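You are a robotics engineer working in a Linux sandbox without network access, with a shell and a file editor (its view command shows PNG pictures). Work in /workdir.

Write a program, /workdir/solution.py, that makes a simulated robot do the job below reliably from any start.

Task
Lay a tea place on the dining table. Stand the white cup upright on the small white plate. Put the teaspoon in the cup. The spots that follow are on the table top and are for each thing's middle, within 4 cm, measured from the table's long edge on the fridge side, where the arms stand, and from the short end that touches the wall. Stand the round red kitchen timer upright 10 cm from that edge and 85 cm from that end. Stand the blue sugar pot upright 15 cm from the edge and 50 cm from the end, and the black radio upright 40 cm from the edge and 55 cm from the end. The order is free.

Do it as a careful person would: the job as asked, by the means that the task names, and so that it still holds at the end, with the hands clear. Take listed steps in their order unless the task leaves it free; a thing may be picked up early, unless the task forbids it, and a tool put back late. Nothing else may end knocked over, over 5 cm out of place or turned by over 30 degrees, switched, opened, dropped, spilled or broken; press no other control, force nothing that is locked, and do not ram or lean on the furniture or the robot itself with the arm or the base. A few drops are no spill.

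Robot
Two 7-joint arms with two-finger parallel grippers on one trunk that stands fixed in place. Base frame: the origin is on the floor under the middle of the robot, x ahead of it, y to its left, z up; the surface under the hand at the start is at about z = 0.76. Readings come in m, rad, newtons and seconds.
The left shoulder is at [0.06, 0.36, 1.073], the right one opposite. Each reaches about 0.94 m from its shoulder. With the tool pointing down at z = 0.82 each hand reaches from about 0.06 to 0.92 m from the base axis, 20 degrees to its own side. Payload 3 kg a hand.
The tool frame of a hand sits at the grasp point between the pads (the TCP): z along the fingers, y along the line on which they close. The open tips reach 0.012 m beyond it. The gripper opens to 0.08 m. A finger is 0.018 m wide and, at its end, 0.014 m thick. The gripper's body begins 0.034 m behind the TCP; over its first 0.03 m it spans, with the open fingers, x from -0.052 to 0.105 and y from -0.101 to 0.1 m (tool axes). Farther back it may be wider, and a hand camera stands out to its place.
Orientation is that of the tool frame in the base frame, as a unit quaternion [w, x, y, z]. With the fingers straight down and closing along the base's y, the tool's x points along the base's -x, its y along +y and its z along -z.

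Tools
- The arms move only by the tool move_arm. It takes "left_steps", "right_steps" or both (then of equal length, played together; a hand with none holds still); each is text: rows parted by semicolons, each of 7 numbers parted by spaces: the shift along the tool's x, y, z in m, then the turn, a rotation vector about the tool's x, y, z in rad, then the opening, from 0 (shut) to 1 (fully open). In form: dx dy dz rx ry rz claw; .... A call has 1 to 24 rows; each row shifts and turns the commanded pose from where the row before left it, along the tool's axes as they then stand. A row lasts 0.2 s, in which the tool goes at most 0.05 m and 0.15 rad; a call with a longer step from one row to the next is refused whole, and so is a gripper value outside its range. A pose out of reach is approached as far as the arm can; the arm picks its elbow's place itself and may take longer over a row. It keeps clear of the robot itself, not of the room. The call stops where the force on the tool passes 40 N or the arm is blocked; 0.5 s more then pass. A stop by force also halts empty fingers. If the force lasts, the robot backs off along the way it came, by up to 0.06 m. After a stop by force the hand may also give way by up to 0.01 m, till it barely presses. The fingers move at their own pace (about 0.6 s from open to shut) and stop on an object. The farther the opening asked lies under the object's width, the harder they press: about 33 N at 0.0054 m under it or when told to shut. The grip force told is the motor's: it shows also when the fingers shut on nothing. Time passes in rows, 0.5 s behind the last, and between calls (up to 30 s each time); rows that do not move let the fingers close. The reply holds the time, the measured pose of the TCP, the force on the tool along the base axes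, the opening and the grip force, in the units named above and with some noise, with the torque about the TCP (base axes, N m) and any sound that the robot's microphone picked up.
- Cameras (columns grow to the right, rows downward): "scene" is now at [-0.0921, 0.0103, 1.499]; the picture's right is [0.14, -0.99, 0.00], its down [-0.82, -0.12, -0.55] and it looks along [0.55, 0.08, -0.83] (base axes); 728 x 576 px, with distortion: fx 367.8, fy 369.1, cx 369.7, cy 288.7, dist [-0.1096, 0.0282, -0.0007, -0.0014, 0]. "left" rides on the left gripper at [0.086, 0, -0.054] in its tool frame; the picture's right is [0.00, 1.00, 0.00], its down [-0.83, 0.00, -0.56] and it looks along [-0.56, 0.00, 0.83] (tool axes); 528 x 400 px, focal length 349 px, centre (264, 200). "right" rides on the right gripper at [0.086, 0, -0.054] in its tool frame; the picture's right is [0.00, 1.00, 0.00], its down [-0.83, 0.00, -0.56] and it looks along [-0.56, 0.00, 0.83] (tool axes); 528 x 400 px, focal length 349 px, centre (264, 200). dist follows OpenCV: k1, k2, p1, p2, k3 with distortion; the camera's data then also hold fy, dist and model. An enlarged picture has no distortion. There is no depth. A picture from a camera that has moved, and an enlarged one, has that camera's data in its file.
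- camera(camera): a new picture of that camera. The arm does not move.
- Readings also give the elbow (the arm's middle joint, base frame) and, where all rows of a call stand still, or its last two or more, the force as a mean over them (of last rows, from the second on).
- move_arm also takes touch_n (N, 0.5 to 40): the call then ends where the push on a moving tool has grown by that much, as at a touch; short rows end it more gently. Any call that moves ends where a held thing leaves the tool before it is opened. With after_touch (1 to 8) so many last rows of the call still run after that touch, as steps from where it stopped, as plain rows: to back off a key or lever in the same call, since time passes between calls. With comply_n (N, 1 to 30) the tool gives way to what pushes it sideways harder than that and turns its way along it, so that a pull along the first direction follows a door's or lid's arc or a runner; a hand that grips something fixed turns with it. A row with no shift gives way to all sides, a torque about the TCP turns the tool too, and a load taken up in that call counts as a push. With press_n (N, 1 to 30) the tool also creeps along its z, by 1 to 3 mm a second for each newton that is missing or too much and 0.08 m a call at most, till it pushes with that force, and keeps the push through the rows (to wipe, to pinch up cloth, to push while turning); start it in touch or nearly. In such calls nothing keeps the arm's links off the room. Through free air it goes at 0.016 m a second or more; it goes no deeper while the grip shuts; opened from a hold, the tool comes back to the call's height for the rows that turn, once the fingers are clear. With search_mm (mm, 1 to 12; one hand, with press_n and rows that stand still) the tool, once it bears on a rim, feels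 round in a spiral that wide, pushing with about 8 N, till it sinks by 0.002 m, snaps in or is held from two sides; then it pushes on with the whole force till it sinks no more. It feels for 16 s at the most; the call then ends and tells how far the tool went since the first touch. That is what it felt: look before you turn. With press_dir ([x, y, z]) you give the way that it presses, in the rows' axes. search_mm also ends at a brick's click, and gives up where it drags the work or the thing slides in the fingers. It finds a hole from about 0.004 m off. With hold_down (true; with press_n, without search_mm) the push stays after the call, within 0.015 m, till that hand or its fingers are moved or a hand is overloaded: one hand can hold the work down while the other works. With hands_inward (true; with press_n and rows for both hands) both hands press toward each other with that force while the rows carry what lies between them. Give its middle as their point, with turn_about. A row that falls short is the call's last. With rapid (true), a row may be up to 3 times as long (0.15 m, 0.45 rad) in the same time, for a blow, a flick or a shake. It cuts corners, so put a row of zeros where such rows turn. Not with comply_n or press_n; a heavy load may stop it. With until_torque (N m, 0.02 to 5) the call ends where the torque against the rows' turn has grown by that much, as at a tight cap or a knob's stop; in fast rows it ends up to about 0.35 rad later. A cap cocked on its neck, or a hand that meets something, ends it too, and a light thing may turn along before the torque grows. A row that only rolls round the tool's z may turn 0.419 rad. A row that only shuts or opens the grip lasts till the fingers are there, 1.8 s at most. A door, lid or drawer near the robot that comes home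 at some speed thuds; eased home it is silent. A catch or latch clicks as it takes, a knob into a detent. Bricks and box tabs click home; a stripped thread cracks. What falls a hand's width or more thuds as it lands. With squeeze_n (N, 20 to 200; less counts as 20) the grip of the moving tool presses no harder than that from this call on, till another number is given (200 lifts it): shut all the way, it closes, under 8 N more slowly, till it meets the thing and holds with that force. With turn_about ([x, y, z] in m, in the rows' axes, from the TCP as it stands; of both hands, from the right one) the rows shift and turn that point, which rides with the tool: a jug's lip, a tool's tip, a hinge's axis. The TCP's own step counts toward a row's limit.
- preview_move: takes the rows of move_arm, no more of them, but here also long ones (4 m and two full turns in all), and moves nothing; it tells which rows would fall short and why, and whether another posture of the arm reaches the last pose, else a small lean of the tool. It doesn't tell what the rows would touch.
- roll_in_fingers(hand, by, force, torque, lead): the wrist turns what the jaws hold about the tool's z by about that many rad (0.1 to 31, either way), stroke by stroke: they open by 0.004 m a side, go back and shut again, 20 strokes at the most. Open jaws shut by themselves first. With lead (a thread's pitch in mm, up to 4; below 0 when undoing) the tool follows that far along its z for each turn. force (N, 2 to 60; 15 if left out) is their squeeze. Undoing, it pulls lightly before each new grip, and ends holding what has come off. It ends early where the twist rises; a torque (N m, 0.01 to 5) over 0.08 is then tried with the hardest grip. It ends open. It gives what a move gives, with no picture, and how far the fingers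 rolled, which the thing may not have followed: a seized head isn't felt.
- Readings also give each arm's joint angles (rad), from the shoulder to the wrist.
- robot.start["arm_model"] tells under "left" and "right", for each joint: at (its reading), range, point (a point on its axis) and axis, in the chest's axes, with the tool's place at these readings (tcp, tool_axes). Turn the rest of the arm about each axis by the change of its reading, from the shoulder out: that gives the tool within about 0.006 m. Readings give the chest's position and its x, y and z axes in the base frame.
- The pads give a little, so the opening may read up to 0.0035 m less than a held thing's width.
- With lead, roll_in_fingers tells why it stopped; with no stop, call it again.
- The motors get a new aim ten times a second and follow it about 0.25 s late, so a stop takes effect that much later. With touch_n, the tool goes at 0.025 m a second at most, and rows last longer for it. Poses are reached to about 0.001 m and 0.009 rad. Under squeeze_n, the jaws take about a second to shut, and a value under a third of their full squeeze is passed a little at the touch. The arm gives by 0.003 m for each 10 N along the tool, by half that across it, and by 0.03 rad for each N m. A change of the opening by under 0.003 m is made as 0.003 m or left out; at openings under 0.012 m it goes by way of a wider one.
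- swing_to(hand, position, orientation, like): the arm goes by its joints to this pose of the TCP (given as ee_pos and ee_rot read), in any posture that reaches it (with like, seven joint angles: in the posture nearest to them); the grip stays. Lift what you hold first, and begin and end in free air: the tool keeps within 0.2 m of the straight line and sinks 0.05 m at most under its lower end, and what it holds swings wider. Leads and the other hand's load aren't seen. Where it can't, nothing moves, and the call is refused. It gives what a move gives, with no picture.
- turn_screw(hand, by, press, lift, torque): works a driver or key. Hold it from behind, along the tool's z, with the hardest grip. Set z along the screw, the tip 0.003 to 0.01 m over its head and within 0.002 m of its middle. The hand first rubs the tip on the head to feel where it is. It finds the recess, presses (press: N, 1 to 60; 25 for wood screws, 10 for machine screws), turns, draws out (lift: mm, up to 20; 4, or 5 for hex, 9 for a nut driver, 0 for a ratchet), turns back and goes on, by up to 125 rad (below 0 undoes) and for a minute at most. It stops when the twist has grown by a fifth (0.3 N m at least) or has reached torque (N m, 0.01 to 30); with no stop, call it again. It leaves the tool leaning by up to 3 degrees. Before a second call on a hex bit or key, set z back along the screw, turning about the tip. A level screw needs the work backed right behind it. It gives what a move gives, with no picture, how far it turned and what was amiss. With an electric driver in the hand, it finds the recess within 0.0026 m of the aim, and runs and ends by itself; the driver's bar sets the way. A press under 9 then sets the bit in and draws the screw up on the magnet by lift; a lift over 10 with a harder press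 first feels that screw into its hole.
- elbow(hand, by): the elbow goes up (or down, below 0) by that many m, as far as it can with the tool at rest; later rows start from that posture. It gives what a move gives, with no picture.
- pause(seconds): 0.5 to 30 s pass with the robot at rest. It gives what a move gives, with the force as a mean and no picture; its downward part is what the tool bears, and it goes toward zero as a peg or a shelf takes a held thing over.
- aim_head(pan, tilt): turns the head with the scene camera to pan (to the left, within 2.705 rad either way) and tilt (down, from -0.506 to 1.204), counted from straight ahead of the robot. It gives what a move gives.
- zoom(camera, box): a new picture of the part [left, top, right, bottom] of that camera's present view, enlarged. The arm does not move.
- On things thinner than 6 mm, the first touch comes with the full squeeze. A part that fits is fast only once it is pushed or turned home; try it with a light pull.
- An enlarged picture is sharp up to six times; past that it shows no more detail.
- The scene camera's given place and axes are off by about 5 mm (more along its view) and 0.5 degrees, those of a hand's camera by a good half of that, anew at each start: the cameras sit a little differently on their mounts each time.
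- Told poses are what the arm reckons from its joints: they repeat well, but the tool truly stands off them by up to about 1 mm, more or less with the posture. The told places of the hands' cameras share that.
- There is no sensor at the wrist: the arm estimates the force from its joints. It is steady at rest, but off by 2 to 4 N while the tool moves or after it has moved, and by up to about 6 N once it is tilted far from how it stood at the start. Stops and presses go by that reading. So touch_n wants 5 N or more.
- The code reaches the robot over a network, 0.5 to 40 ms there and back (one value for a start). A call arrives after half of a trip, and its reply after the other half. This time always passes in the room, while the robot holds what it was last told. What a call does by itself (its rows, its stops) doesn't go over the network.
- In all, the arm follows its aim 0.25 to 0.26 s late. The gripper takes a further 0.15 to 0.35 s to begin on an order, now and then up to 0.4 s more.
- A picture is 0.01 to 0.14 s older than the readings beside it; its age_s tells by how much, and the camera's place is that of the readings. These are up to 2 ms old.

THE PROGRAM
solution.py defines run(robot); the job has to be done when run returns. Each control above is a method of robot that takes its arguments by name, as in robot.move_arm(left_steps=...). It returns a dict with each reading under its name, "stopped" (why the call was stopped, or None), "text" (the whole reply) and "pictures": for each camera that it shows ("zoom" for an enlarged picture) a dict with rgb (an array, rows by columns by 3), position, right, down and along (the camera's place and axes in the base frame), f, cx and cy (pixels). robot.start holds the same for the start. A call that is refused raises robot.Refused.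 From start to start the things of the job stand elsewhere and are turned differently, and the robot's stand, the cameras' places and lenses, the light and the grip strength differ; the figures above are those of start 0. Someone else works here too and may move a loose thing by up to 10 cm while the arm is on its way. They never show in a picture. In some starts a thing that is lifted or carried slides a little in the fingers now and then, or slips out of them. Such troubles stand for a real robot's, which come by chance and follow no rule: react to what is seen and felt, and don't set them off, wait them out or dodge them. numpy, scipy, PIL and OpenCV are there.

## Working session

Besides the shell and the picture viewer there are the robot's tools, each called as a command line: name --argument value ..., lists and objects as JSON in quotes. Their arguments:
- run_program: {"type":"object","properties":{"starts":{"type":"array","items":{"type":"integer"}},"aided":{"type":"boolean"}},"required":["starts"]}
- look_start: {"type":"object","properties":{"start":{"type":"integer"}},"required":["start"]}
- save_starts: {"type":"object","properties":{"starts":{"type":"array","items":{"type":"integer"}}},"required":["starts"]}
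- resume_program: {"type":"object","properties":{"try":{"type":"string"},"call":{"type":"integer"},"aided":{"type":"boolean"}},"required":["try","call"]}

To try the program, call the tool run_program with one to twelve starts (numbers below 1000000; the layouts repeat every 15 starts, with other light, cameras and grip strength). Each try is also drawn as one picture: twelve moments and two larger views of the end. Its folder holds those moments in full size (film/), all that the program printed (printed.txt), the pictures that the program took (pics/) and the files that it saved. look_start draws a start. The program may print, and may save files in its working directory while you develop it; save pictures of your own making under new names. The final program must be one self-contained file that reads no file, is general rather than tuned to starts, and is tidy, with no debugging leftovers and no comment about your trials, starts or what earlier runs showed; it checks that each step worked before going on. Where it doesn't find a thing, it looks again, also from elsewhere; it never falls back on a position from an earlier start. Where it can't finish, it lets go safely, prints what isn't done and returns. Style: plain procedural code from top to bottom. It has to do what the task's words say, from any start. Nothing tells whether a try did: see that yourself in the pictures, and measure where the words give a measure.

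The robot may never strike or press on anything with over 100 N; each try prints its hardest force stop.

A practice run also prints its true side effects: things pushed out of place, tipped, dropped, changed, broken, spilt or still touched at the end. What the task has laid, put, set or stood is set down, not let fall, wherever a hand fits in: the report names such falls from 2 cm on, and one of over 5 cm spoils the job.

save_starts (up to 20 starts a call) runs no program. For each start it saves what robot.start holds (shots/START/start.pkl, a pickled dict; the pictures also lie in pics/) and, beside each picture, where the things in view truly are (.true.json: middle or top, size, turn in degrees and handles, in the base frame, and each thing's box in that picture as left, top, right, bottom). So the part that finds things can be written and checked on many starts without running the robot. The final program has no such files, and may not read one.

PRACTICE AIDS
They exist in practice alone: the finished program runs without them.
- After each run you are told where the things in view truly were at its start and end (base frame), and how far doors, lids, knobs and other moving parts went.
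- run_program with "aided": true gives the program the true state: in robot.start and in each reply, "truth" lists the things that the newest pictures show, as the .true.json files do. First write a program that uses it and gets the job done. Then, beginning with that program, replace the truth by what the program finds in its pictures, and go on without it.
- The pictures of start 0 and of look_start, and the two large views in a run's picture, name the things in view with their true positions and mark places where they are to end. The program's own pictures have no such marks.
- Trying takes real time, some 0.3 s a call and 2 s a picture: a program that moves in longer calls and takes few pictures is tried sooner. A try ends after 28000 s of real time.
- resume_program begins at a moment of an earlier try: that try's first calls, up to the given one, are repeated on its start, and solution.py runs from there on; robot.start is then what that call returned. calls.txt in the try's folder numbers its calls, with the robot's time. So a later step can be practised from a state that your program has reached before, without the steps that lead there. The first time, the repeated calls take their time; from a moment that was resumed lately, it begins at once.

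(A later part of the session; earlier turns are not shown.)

```bash
cd /workdir && cat src/dev_truth.py src/dev_log.py dev/base.py dev/mont.py dev/meas.py
```

```text
NM={'tea cup':'cup','dessert plate':'plate','teaspoon':'spoon','kitchen timer':'timer','sugar pot':'pot','radio':'radio','recipe file':'file'}
TRUTH={}
def take_truth(r):
    for t in r.get('truth') or []:
        if t['name'] in NM:
            n=NM[t['name']];y=np.radians(t['yaw']);p=np.array([*t['centre'][:2],t['foot_top_z'][0],y])
            if n=='cup': p[:3]-=0.0195*heading(y)
            if n=='file': p[3]-=np.pi/2
            TRUTH[n]=(p,t)
def project(pic,P):
    P=np.asarray(P,float)-pic['position']
    z=P@pic['along'];x=P@pic['right']/z;y=P@pic['down']/z
    if pic.get('dist') is not None:
        k1,k2,p1,p2,k3=pic['dist'];r=x*x+y*y;k=1+r*(k1+r*(k2+r*k3))
        x,y=x*k+2*p1*x*y+p2*(r+2*x*x),y*k+p1*(r+2*y*y)+2*p2*x*y
    return np.stack([pic['f']*x+pic['cx'],pic.get('fy',pic['f'])*y+pic['cy']],-1)
def snap(world,cam,tag,P=None,box=None):
    world['robot'].tag=tag
    if P is not None:
        u,v=project(world['scene'],P);u=np.clip(u,70,658);v=np.clip(v,56,520);box=[int(u-70),int(v-56),int(u+70),int(v+56)]
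    r=world['robot'].zoom(camera=cam,box=box) if box else world['robot'].camera(camera=cam)
    take_truth(r)
    return list(r['pictures'].values())[0]
def survey(world,things):
    snap(world,'scene','survey',box=[120,160,440,410]);snap(world,'scene','survey',box=[340,160,660,410])
    for n,(p,t) in TRUTH.items():
        if t['tilt']>8 and n!='spoon': print('TILTED',t)
        things[n]=p.copy()
        if n in('timer','pot','plate'): things[n][3]=0
    t=TRUTH['spoon'][1]
    if t['foot_top_z'][1]>0.85:
        d=np.array(t['centre'][:2])-things['cup'][:2];things.pop('spoon');things['stirrer']=np.array([*things['cup'][:3],np.arctan2(d[1],d[0])])
def seen(world,hand,name,tag,scene=False):
    snap(world,hand,tag+' '+name)
    if scene: snap(world,'scene',tag+' '+name,P=TRUTH[name][0][:3]+0.04*UP)
    p=TRUTH[name][0].copy()
    if name in('timer','pot','plate'): p[3]=0
    return p
def holds(world,hand,name):
    return HELD_GAP[name][0]<finger_gap(world,hand)<HELD_GAP[name][1] and world['reading'][hand+'_grasp_force']>10
def say(world,hand,*a):
    r=world['reading'];print('  ',r['clock'],*a,r[hand+'_ee_pos'],r[hand+'_force'],r[hand+'_finger_gap'],r[hand+'_grasp_force'],r[hand+'_joint angles'],(r['stopped'] or '')[:90])
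def tr(n): t=TRUTH[n][1];return (t['centre'],t['yaw'],t['tilt'],t['foot_top_z'])
NEAR={'cup':0.045,'timer':0.05,'pot':0.042,'radio':0.035,'spoon':0.025}
def carry_route(world,things,plan,start):
    n,h=plan['name'],plan['hand'];ld=in_hand(plan['grip'],footprint(n))
    if plan['in cup']: return route(world,h,shifted(start,0.025*UP),shifted(plan['put'],0.09*UP),0.01,without(things,n),ld)
    w=route(world,h,start,plan['put'],OPEN_GAP[n],without(things,n),ld,0.025)
    return w and w[:-1]
def do(world,things,plan):
    n,h=plan['name'],plan['hand']
    world['gap'][h]=OPEN_GAP[n]
    if not travel(world,things,h,backed_off(plan['pick'],HOVER)): say(world,h,'TRAVEL FAILED');return
    pick=plan['pick']
    for tag,back in (('hover',NEAR[n]),('near',0),('at',None)):
        p=seen(world,h,n,tag)
        if np.linalg.norm(p[:2]-things[n][:2])>0.012:
            say(world,h,'MOVED',n,tag,things[n],p);things[n]=p;move(world,h,[backed_off(pick,HOVER)]);return
        if back is not None and not move(world,h,[backed_off(pick,back)],step=0.02,**({} if back else {'touch_n':7})):
            say(world,h,'TOUCHED',tag)
            if np.linalg.norm(tool_pose(world,h)[:3]-pick[:3])>0.004: seen(world,h,n,'touched');print(tr(n));move(world,h,[backed_off(pick,HOVER)]);return
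    set_gap(world,h,0);say(world,h,'gripped')
    def drop(why):
        say(world,h,why);seen(world,h,n,'lost',True);print(tr(n));set_gap(world,h,OPEN_GAP[n]);move(world,h,[backed_off(tool_pose(world,h),0.06)])
    if not holds(world,h,n): return drop('EMPTY')
    way=carry_route(world,things,plan,pick)
    if not move(world,h,way[:1],step=0.015) or not holds(world,h,n): return drop('LOST lift')
    seen(world,h,n,'lifted',n=='spoon');say(world,h,'lifted',tr(n))
    if not move(world,h,way[1:],step=0.025) or not holds(world,h,n): return drop('LOST carry')
    seen(world,h,n,'over',True);say(world,h,'over',tr(n),tr('plate'),tr('cup'))
    if not move(world,h,[shifted(plan['put'],(0.07 if plan['in cup'] else 0.025)*UP)],step=0.015): return drop('LOST lower')
    move(world,h,[shifted(plan['put'],(0 if plan['in cup'] else -0.006)*UP)],step=0.005,touch_n=6)
    seen(world,h,n,'down');say(world,h,'down',tr(n))
    set_gap(world,h,OPEN_GAP[n]);move(world,h,[backed_off(tool_pose(world,h),0.08)],step=0.02)
    seen(world,h,n,'left');say(world,h,'left',tr(n))
    things.update(after(things,plan))
    if plan['in cup']: things.pop('spoon')
def main(robot):
    np.set_printoptions(precision=3,suppress=True,linewidth=200)
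    world={'robot':robot,'reading':robot.start,'yaw':{'left':0,'right':0},'gap':{'left':0.08,'right':0.08}}
    take_truth(robot.start)
    for h in SIDE:
        p=tool_pose(world,h);move(world,h,[shifted(p,max(1.16-p[2],0)*UP),np.array(PARK[h],float)])
    robot.aim_head(pan=0.08,tilt=0.8)
    world['scene']=snap(world,'scene','whole')
    things={};survey(world,things)
    for h,s in SIDE.items():
        for p in [(0.50,0.28*s,1.16,0,0,0.5),(0.62,0.20*s,1.13,-1.4*s,0,0.15),(0.64,0.22*s,1.13,1.2*s,0,0.25)]:
            move(world,h,[np.array(p,float)]);snap(world,h,'scan')
        move(world,h,[np.array(PARK[h],float)])
    world['table']=table=np.array([things['file'][0]-0.17,things['file'][1]+0.19,0.76,0])
    things['wall']=np.array([*on_table(table,0.4,-0.05),0])
    for n in NM.values(): snap(world,'scene','close '+n,P=things[n][:3]+0.04*UP)
    for k in range(12):
        for plan in next_plans(world,things):
            h=plan['hand'];hover=backed_off(plan['pick'],HOVER)
            w0=route(world,h,tool_pose(world,h),hover,OPEN_GAP[plan['name']],things);w1=carry_route(world,things,plan,plan['pick'])
            if not(w0 and w1): print('no route',plan['name'],bool(w0),bool(w1));continue
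            if arm_can_follow(world,h,w0+[plan['pick']]+w1+[plan['put']]): break
            print('preview says no',plan['name'],h,plan['pick'],plan['put'],robot.last['text'][:300])
        else: break
        print(plan['name'],h,'cost %.2f'%plan['cost'],plan['pick'],plan['put'],'rise %.3f'%(w1[0][2]-plan['pick'][2]))
        do(world,things,plan)
        park(world,things,h);survey(world,things)
    print('left:',[n for n in JOBS if not is_done(world,things,n)])
    snap(world,'scene','final',P=things['cup'][:3]+0.05*UP)

class Logger:
    def __init__(s,r): s.r=r;s.start=r.start;s.Refused=r.Refused;s.log=[];s.tag='';s.rec('start',{},r.start)
    def rec(s,n,kw,r):
        s.last=r;d={k:v for k,v in r.items() if k!='pictures'}
        d['pictures']={c:{k:v for k,v in p.items() if k!='rgb'} for c,p in (r.get('pictures') or {}).items()}
        s.log.append((n,kw,s.tag,d))
    def __getattr__(s,n):
        def f(**kw):
            r=getattr(s.r,n)(**kw);s.rec(n,kw,r);return r
        return f
def run(robot):
    import pickle
    L=Logger(robot)
    try: main(L)
    finally: pickle.dump(L.log,open('log.pkl','wb'))
import numpy as np, cv2, pickle, time
from scipy.spatial.transform import Rotation as Rot
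def qR(q): return Rot.from_quat([q[1],q[2],q[3],q[0]]).as_matrix()
def down(yaw=0.0):
    return Rot.from_euler('z',yaw).as_matrix()@np.diag([-1.,1,-1])
def rows(p0,R0,p1,R1,claw,step=0.045,turn=0.14):
    rv=Rot.from_matrix(R0.T@R1).as_rotvec()
    n=max(1,int(np.ceil(max(np.linalg.norm(p1-p0)/step,np.linalg.norm(rv)/turn))))
    out=[];R=R0
    for i in range(n):
        out.append([*(R.T@(p1-p0)/n),*(rv/n),claw]); R=R@Rot.from_rotvec(rv/n).as_matrix()
    return out
def txt(r): return ';'.join(' '.join('%.5f'%v for v in x) for x in r)
def project(pic,P):
    P=np.asarray(P,float)-pic['position']
    z=P@pic['along'];x=P@pic['right']/z;y=P@pic['down']/z
    if 'dist' in pic and pic['dist'] is not None:
        k1,k2,p1,p2,k3=pic['dist'];r=x*x+y*y;k=1+r*(k1+r*(k2+r*k3))
        x,y=x*k+2*p1*x*y+p2*(r+2*x*x),y*k+p1*(r+2*y*y)+2*p2*x*y
    return np.stack([pic['f']*x+pic['cx'],pic.get('fy',pic['f'])*y+pic['cy']],-1)
import pickle,sys,numpy as np,cv2
def mont(ims,out,cols=4,w=480):
    h=int(w*0.78);n=len(ims);M=np.zeros((h*((n+cols-1)//cols),w*cols,3),np.uint8)
    for i,(k,im) in enumerate(ims):
        if im.ndim==2: im=np.dstack([im]*3)
        s=min(w/im.shape[1],h/im.shape[0]);a=cv2.resize(im,None,fx=s,fy=s,interpolation=cv2.INTER_AREA)[:h,:w].copy()
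        cv2.putText(a,str(k),(4,16),0,0.55,(255,255,0),1)
        M[(i//cols)*h:(i//cols)*h+a.shape[0],(i%cols)*w:(i%cols)*w+a.shape[1]]=a
    cv2.imwrite(out,M[...,::-1])
if __name__=='__main__':
    L=pickle.load(open(sys.argv[1],'rb'));ks=sys.argv[3:]
    mont([(k,L[k]['rgb']) for k in ks],sys.argv[2])
import sys; sys.path.insert(0,'/workdir/dev')
from base import *
from mont import mont
def plane(pic,o,u,v,ur,vr,res=0.0005,grid=0.01):
    a=np.arange(ur[0],ur[1],res);b=np.arange(vr[1],vr[0],-res)
    P=np.array(o)+a[None,:,None]*np.array(u)+b[:,None,None]*np.array(v)
    m=project(pic,P).astype(np.float32)
    im=cv2.remap(pic['rgb'],m[...,0],m[...,1],cv2.INTER_LINEAR)
    im=(255*(im/255.)**0.75).astype(np.uint8);ov=im.copy()
    for k in np.arange(np.ceil(ur[0]/grid),ur[1]/grid):
        x=int(round((k*grid-ur[0])/res));cv2.line(ov,(x,0),(x,9999),(255,255,0) if k%5==0 else (0,255,0),1)
    for k in np.arange(np.ceil(vr[0]/grid),vr[1]/grid):
        y=int(round((vr[1]-k*grid)/res));cv2.line(ov,(0,y),(9999,y),(255,255,0) if k%5==0 else (0,255,0),1)
    im=cv2.addWeighted(im,0.8,ov,0.2,0)
    for k in np.arange(np.ceil(ur[0]/grid),ur[1]/grid):
        if k%5==0: cv2.putText(im,'%d'%round(k*grid*1000),(int((k*grid-ur[0])/res),im.shape[0]-4),0,0.45,(255,255,0),1)
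    for k in np.arange(np.ceil(vr[0]/grid),vr[1]/grid):
        if k%5==0: cv2.putText(im,'%d'%round(k*grid*1000),(0,int((vr[1]-k*grid)/res)),0,0.45,(255,255,0),1)
    return im
if __name__=='__main__':
    L=pickle.load(open('runs/004_start1/log.pkl','rb'));Z=pickle.load(open('runs/003_start1/log.pkl','rb'))
    R=down(np.radians(80))
    y=np.radians(-100);u=[np.cos(y),np.sin(y),0];n=np.array([-np.sin(y),np.cos(y),0])
    ims=[('hand',plane(L['radio2'],[0.7314,-0.207,0.9742],R[:,0],-R[:,2],(-0.15,0.15),(-0.06,0.17),0.0004)),
     ('radio mid',plane(Z['radio'],[0.733,-0.207,0.76],u,[0,0,1],(-0.16,0.16),(-0.03,0.22),0.0004)),
     ('radio front',plane(Z['radio'],np.array([0.733,-0.207,0.76])-0.043*n,u,[0,0,1],(-0.16,0.16),(-0.03,0.22),0.0004)),
     ('spoon',plane(L['sp0_h'],[0.715,0.317,0.764],[np.cos(-.262),np.sin(-.262),0],[np.sin(.262),np.cos(.262),0],(-0.09,0.09),(-0.07,0.07),0.00025))]
    mont(ims,'pics/a.png',2,800)
```

```bash
cd /workdir && for d in runs/005_*; do echo == $d; ls $d; cut -c1-260 $d/printed.txt | grep -v "^   .*\(gripped\|over\|down\)" | head -40; ls $d/pics | wc -l; done; df -h /workdir | tail -1; du -sh runs
```

```text
== runs/005_start1
calls.txt
film
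film.png
log.pkl
pics
printed.txt
solution.py
cup right cost 0.13 [ 0.445 -0.367  0.808  1.169  0.     0.   ] [ 0.426 -0.052  0.813  1.169  0.     0.   ] rise 0.045
   42.5 lifted ([0.437, -0.386, 0.841], -113.0, 0, [0.805, 0.876]) [0.4448, -0.3677, 0.8536] [-1.4, -0.4, -3.2] 0.0635 33.3 [0.59, -0.003, -0.611, 2.773, 0.0, 0.374, -1.185] 
   51.0 left ([0.418, -0.07, 0.8], -113.0, 1, [0.764, 0.836]) [0.4265, -0.0522, 0.8925] [-2.1, 0.0, -1.7] 0.08 0.1 [1.042, 0.11, -0.339, 2.468, 0.07, 0.576, -0.525] 
timer left cost 0.71 [ 0.65   0.23   0.792 -2.094  0.     0.   ] [ 0.43  -0.19   0.792 -2.094  0.     0.   ] rise 0.025
   60.9 MOVED timer near [0.65 0.23 0.76 0.  ] [0.571 0.267 0.76  0.   ] [0.6486, 0.2303, 0.8426] [0.4, -1.3, -1.3] 0.08 0.1 [0.452, 0.508, -0.236, 2.018, 0.19, 0.637, -2.002] 
timer left cost 2.12 [ 0.571  0.267  0.799 -0.262  0.     0.25 ] [ 0.43  -0.19   0.799 -1.047  0.     0.25 ] rise 0.025
   75.3 lifted ([0.57, 0.267, 0.802], 93.0, 0, [0.784, 0.819]) [0.5705, 0.2667, 0.8235] [-1.0, 0.7, -3.4] 0.0617 32.9 [0.374, 0.442, -0.187, 2.138, 0.082, 0.819, -0.131] 
   86.2 left ([0.43, -0.19, 0.777], 48.0, 0, [0.76, 0.794]) [0.4404, -0.208, 0.8767] [0.2, -0.3, -2.4] 0.0796 0.1 [0.904, 0.791, 0.11, 1.354, -0.096, 1.251, -0.014] 
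spoon left cost 1.78 [ 0.662  0.331  0.772 -0.262  0.     0.   ] [ 0.403 -0.029  0.89  -0.785  0.     1.171] rise 0.025
   100.6 lifted ([0.715, 0.318, 0.788], -15.0, 1, [0.785, 0.792]) [0.6616, 0.3316, 0.7972] [-0.4, -1.3, -2.6] 0.0108 32.9 [0.302, 0.611, -0.25, 2.0, 0.281, 0.562, -0.401] 
   112.4 left ([0.413, -0.041, 0.826], -43.0, 54, [0.766, 0.885]) [0.4347, -0.0607, 0.9093] [1.3, 1.2, -3.4] 0.0298 0.1 [0.824, 1.333, -0.007, 0.438, 0.07, 2.538, 0.056] 
pot right cost 0.01 [0.397 0.27  0.824 1.047 0.    0.   ] [0.424 0.192 0.824 1.047 0.    0.   ] rise 0.025
   128.9 lifted ([0.448, 0.237, 0.825], -12.0, 3, [0.779, 0.872]) [0.3968, 0.2689, 0.8487] [-1.4, -1.1, -5.4] 0.0047 33.0 [1.014, 0.773, 0.077, 1.504, -0.047, 0.866, 0.052] 
   135.8 left ([0.476, 0.161, 0.803], -12.0, 0, [0.76, 0.845]) [0.4235, 0.1928, 0.9046] [0.1, -2.5, -2.1] 0.0397 0.0 [0.942, 0.532, 0.054, 1.759, -0.038, 0.855, -0.033] 
radio right cost 0.98 [ 0.733 -0.207  0.946  1.396 -0.3    0.   ] [ 0.73   0.11   0.946  2.182 -0.3    0.   ] rise 0.025
   149.5 lifted ([0.733, -0.207, 0.881], -100.0, 0, [0.785, 0.978]) [0.7328, -0.2073, 0.9709] [0.2, -2.9, -13.3] 0.0116 33.5 [0.607, 0.443, -0.398, 1.859, 0.072, 0.599, -1.182] 
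   158.5 left ([0.732, 0.111, 0.856], -55.0, 0, [0.76, 0.952]) [0.7103, 0.0973, 1.0221] [-0.3, -0.5, -3.1] 0.0395 0.1 [0.651, 0.682, -0.054, 1.288, 0.037, 0.869, -1.592] 
left: []
150
== runs/005_start15
calls.txt
film
film.png
log.pkl
pics
printed.txt
solution.py
cup right cost 0.08 [ 0.468 -0.379  0.808 -0.332  0.     0.   ] [ 0.638 -0.139  0.813 -0.332  0.     0.   ] rise 0.045
   40.9 lifted ([0.45, -0.373, 0.839], 161.0, 0, [0.804, 0.874]) [0.468, -0.3794, 0.8522] [0.5, -0.3, -2.9] 0.0635 25.3 [0.138, 0.056, -0.18, 2.702, 0.024, 0.387, 0.271] 
   43.0 LOST carry [0.5682, -0.236, 0.8534] [-0.5, -0.2, -0.4] 0.0135 0.1 [0.305, 0.297, -0.063, 2.321, 0.03, 0.522, 0.55] stopped in row 8 (right hand): the held thing left the tool; the commanded pose is now the
([0.533, -0.275, 0.795], 151.0, 0, [0.76, 0.83])
cup right cost 0.12 [ 0.55  -0.284  0.808 -0.506  0.     0.   ] [ 0.638 -0.139  0.813 -0.506  0.     0.   ] rise 0.045
   58.4 lifted ([0.532, -0.275, 0.841], 152.0, 0, [0.805, 0.876]) [0.5495, -0.2852, 0.8532] [1.2, 0.4, -3.7] 0.0635 25.4 [0.222, 0.237, -0.066, 2.417, 0.04, 0.489, 0.628] 
   65.8 left ([0.621, -0.13, 0.8], 151.0, 1, [0.764, 0.836]) [0.6379, -0.1391, 0.8923] [0.7, 0.0, -2.2] 0.08 0.1 [0.382, 0.438, -0.017, 1.953, 0.012, 0.75, 0.864] 
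timer left cost 1.36 [ 0.661  0.421  0.799 -0.262  0.     0.25 ] [ 0.43  -0.14   0.799 -0.785  0.     0.25 ] rise 0.025
   79.0 lifted ([0.66, 0.421, 0.803], 178.0, 0, [0.786, 0.821]) [0.6606, 0.4216, 0.8242] [-1.4, 1.0, -3.6] 0.0616 24.7 [0.138, 0.642, -0.241, 1.798, 0.075, 0.958, -0.384] 
   90.6 left ([0.429, -0.139, 0.777], 147.0, 0, [0.76, 0.794]) [0.4442, -0.154, 0.8763] [-1.5, -1.9, -0.1] 0.08 0.0 [0.826, 0.651, 0.115, 1.602, -0.038, 1.14, 0.159] 
spoon left cost 0.87 [ 0.56   0.134  0.775 -1.571  0.     0.6  ] [ 0.659 -0.16   0.891 -0.785  0.    -0.571] rise 0.025
   100.0 MOVED spoon near [0.56  0.189 0.76  1.571] [0.495 0.129 0.76  1.658] [0.5607, 0.1204, 0.7949] [1.2, -0.8, 0.0] 0.0302 0.1 [0.717, 0.644, -0.147, 1.909, -0.487, 1.004, -0.637] 
spoon left cost 0.68 [ 0.5    0.074  0.775 -1.484  0.     0.6  ] [ 0.661 -0.159  0.891 -0.698  0.    -0.571] rise 0.025
   113.8 lifted ([0.495, 0.13, 0.788], 95.0, 0, [0.784, 0.791]) [0.4998, 0.0744, 0.7993] [-0.4, 0.2, -1.4] 0.0108 25.3 [0.768, 0.6, -0.073, 1.953, -0.422, 1.075, -0.489] 
   125.3 left ([0.651, -0.151, 0.825], 140.0, 54, [0.766, 0.884]) [0.6279, -0.1317, 0.9567] [0.6, 0.0, 0.7] 0.0298 0.1 [0.775, 0.555, -0.063, 1.806, 0.072, 0.213, -0.03] 
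pot right cost 0.01 [0.374 0.283 0.824 1.047 0.    0.   ] [0.424 0.242 0.824 1.047 0.    0.   ] rise 0.025
   141.9 lifted ([0.43, 0.255, 0.825], -166.0, 2, [0.778, 0.871]) [0.374, 0.2822, 0.8486] [1.1, 0.0, -5.4] 0.0072 24.7 [0.846, 0.81, 0.335, 1.491, -0.293, 0.892, 0.22] 
   148.6 left ([0.479, 0.215, 0.803], -167.0, 0, [0.76, 0.845]) [0.424, 0.2423, 0.9037] [0.3, -0.4, -0.1] 0.0403 0.1 [0.75, 0.688, 0.342, 1.545, -0.262, 0.956, 0.131] 
radio right cost 1.29 [ 0.84  -0.289  0.946 -1.03   0.45   0.   ] [ 0.73   0.16   0.946 -0.768  0.45   0.   ] rise 0.025
   163.5 lifted ([0.841, -0.29, 0.881], 121.0, 1, [0.785, 0.978]) [0.8405, -0.2887, 0.9703] [0.7, 0.5, -13.5] 0.0118 25.3 [0.173, 0.663, -0.127, 1.492, 0.471, 0.63, 0.778] 
   173.6 left ([0.728, 0.156, 0.856], 136.0, 0, [0.76, 0.952]) [0.7061, 0.1343, 1.0237] [2.0, 1.5, -1.5] 0.0397 0.1 [0.737, 0.689, -0.124, 1.335, 0.234, 0.686, 1.272] 
left: []
166
== runs/005_start17
calls.txt
film
film.png
log.pkl
pics
printed.txt
solution.py
cup right cost 0.15 [ 0.429 -0.303  0.808  1.396  0.     0.   ] [0.49  0.02  0.813 1.396 0.    0.   ] rise 0.045
   45.3 lifted ([0.426, -0.323, 0.84], -100.0, 0, [0.805, 0.875]) [0.4291, -0.3037, 0.8531] [-0.5, 0.0, -3.0] 0.0636 43.7 [0.771, -0.033, -0.632, 2.812, -0.045, 0.358, -1.213] 
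   54.6 left ([0.486, 0.001, 0.8], -100.0, 1, [0.764, 0.836]) [0.4898, 0.0202, 0.8923] [-0.4, -1.0, -2.8] 0.0801 0.1 [1.059, 0.349, -0.339, 2.128, 0.176, 0.696, -0.791] 
timer left cost 0.18 [ 0.822  0.343  0.792 -0.262  0.     0.   ] [ 0.38  -0.14   0.792 -0.262  0.     0.   ] rise 0.025
   69.0 lifted ([0.821, 0.343, 0.801], -52.0, 1, [0.784, 0.819]) [0.8211, 0.3433, 0.8165] [0.5, -0.1, -1.6] 0.0615 44.4 [0.099, 1.004, -0.119, 1.178, 0.129, 0.967, -0.302] 
   81.7 left ([0.381, -0.14, 0.777], -52.0, 0, [0.76, 0.794]) [0.3801, -0.1393, 0.8721] [-1.7, -0.1, -0.9] 0.0795 0.0 [1.052, 0.414, -0.052, 2.059, 0.042, 0.672, 0.71] 
pot right cost 0.01 [0.42  0.266 0.824 1.047 0.    0.   ] [0.486 0.177 0.824 1.047 0.    0.   ] rise 0.025
   96.5 lifted ([0.374, 0.305, 0.824], -120.0, 3, [0.778, 0.871]) [0.4207, 0.2662, 0.8487] [-0.2, -0.5, -4.2] 0.0048 44.1 [1.089, 0.806, -0.047, 1.443, 0.016, 0.901, 0.0] 
   103.5 left ([0.438, 0.217, 0.803], -119.0, 0, [0.76, 0.845]) [0.4858, 0.1772, 0.9063] [-0.8, 0.1, -0.6] 0.0396 0.1 [0.925, 0.595, -0.03, 1.653, 0.028, 0.89, -0.171] 
spoon left cost 2.51 [ 0.52   0.373  0.774  0.175  0.    -0.2  ] [ 0.469  0.035  0.876 -0.611  0.     0.971] rise 0.025
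   116.8 lifted ([0.559, 0.38, 0.787], 10.0, 1, [0.783, 0.79]) [0.52, 0.3731, 0.7971] [0.9, 0.8, -1.1] 0.0096 43.7 [0.267, 0.349, -0.171, 2.594, 0.555, 0.014, -0.269] 
   128.3 left ([0.474, 0.029, 0.825], -30.0, 54, [0.766, 0.885]) [0.5231, -0.0039, 0.9234] [0.1, 1.7, -0.9] 0.0297 0.1 [0.709, 1.084, -0.127, 0.791, 0.122, 2.236, 0.01] 
radio right cost 1.10 [ 0.843 -0.087  0.946 -0.14   0.15  -0.3  ] [ 0.68   0.16   0.946  0.122  0.15  -0.3  ] rise 0.025
   143.3 lifted ([0.843, -0.087, 0.881], -8.0, 0, [0.785, 0.978]) [0.8434, -0.0871, 0.9717] [-0.1, -2.5, -12.2] 0.0117 44.2 [0.525, 0.885, -0.302, 1.114, 0.286, 0.846, 0.372] 
   152.7 left ([0.68, 0.159, 0.856], 7.0, 0, [0.76, 0.952]) [0.6577, 0.1453, 1.0201] [-0.2, 0.6, -1.5] 0.0399 0.0 [0.925, 0.641, -0.284, 1.401, 0.162, 0.792, 0.531] 
left: []
142
/dev/vda        252G  1.6G   80G   2% /
205M	runs
```

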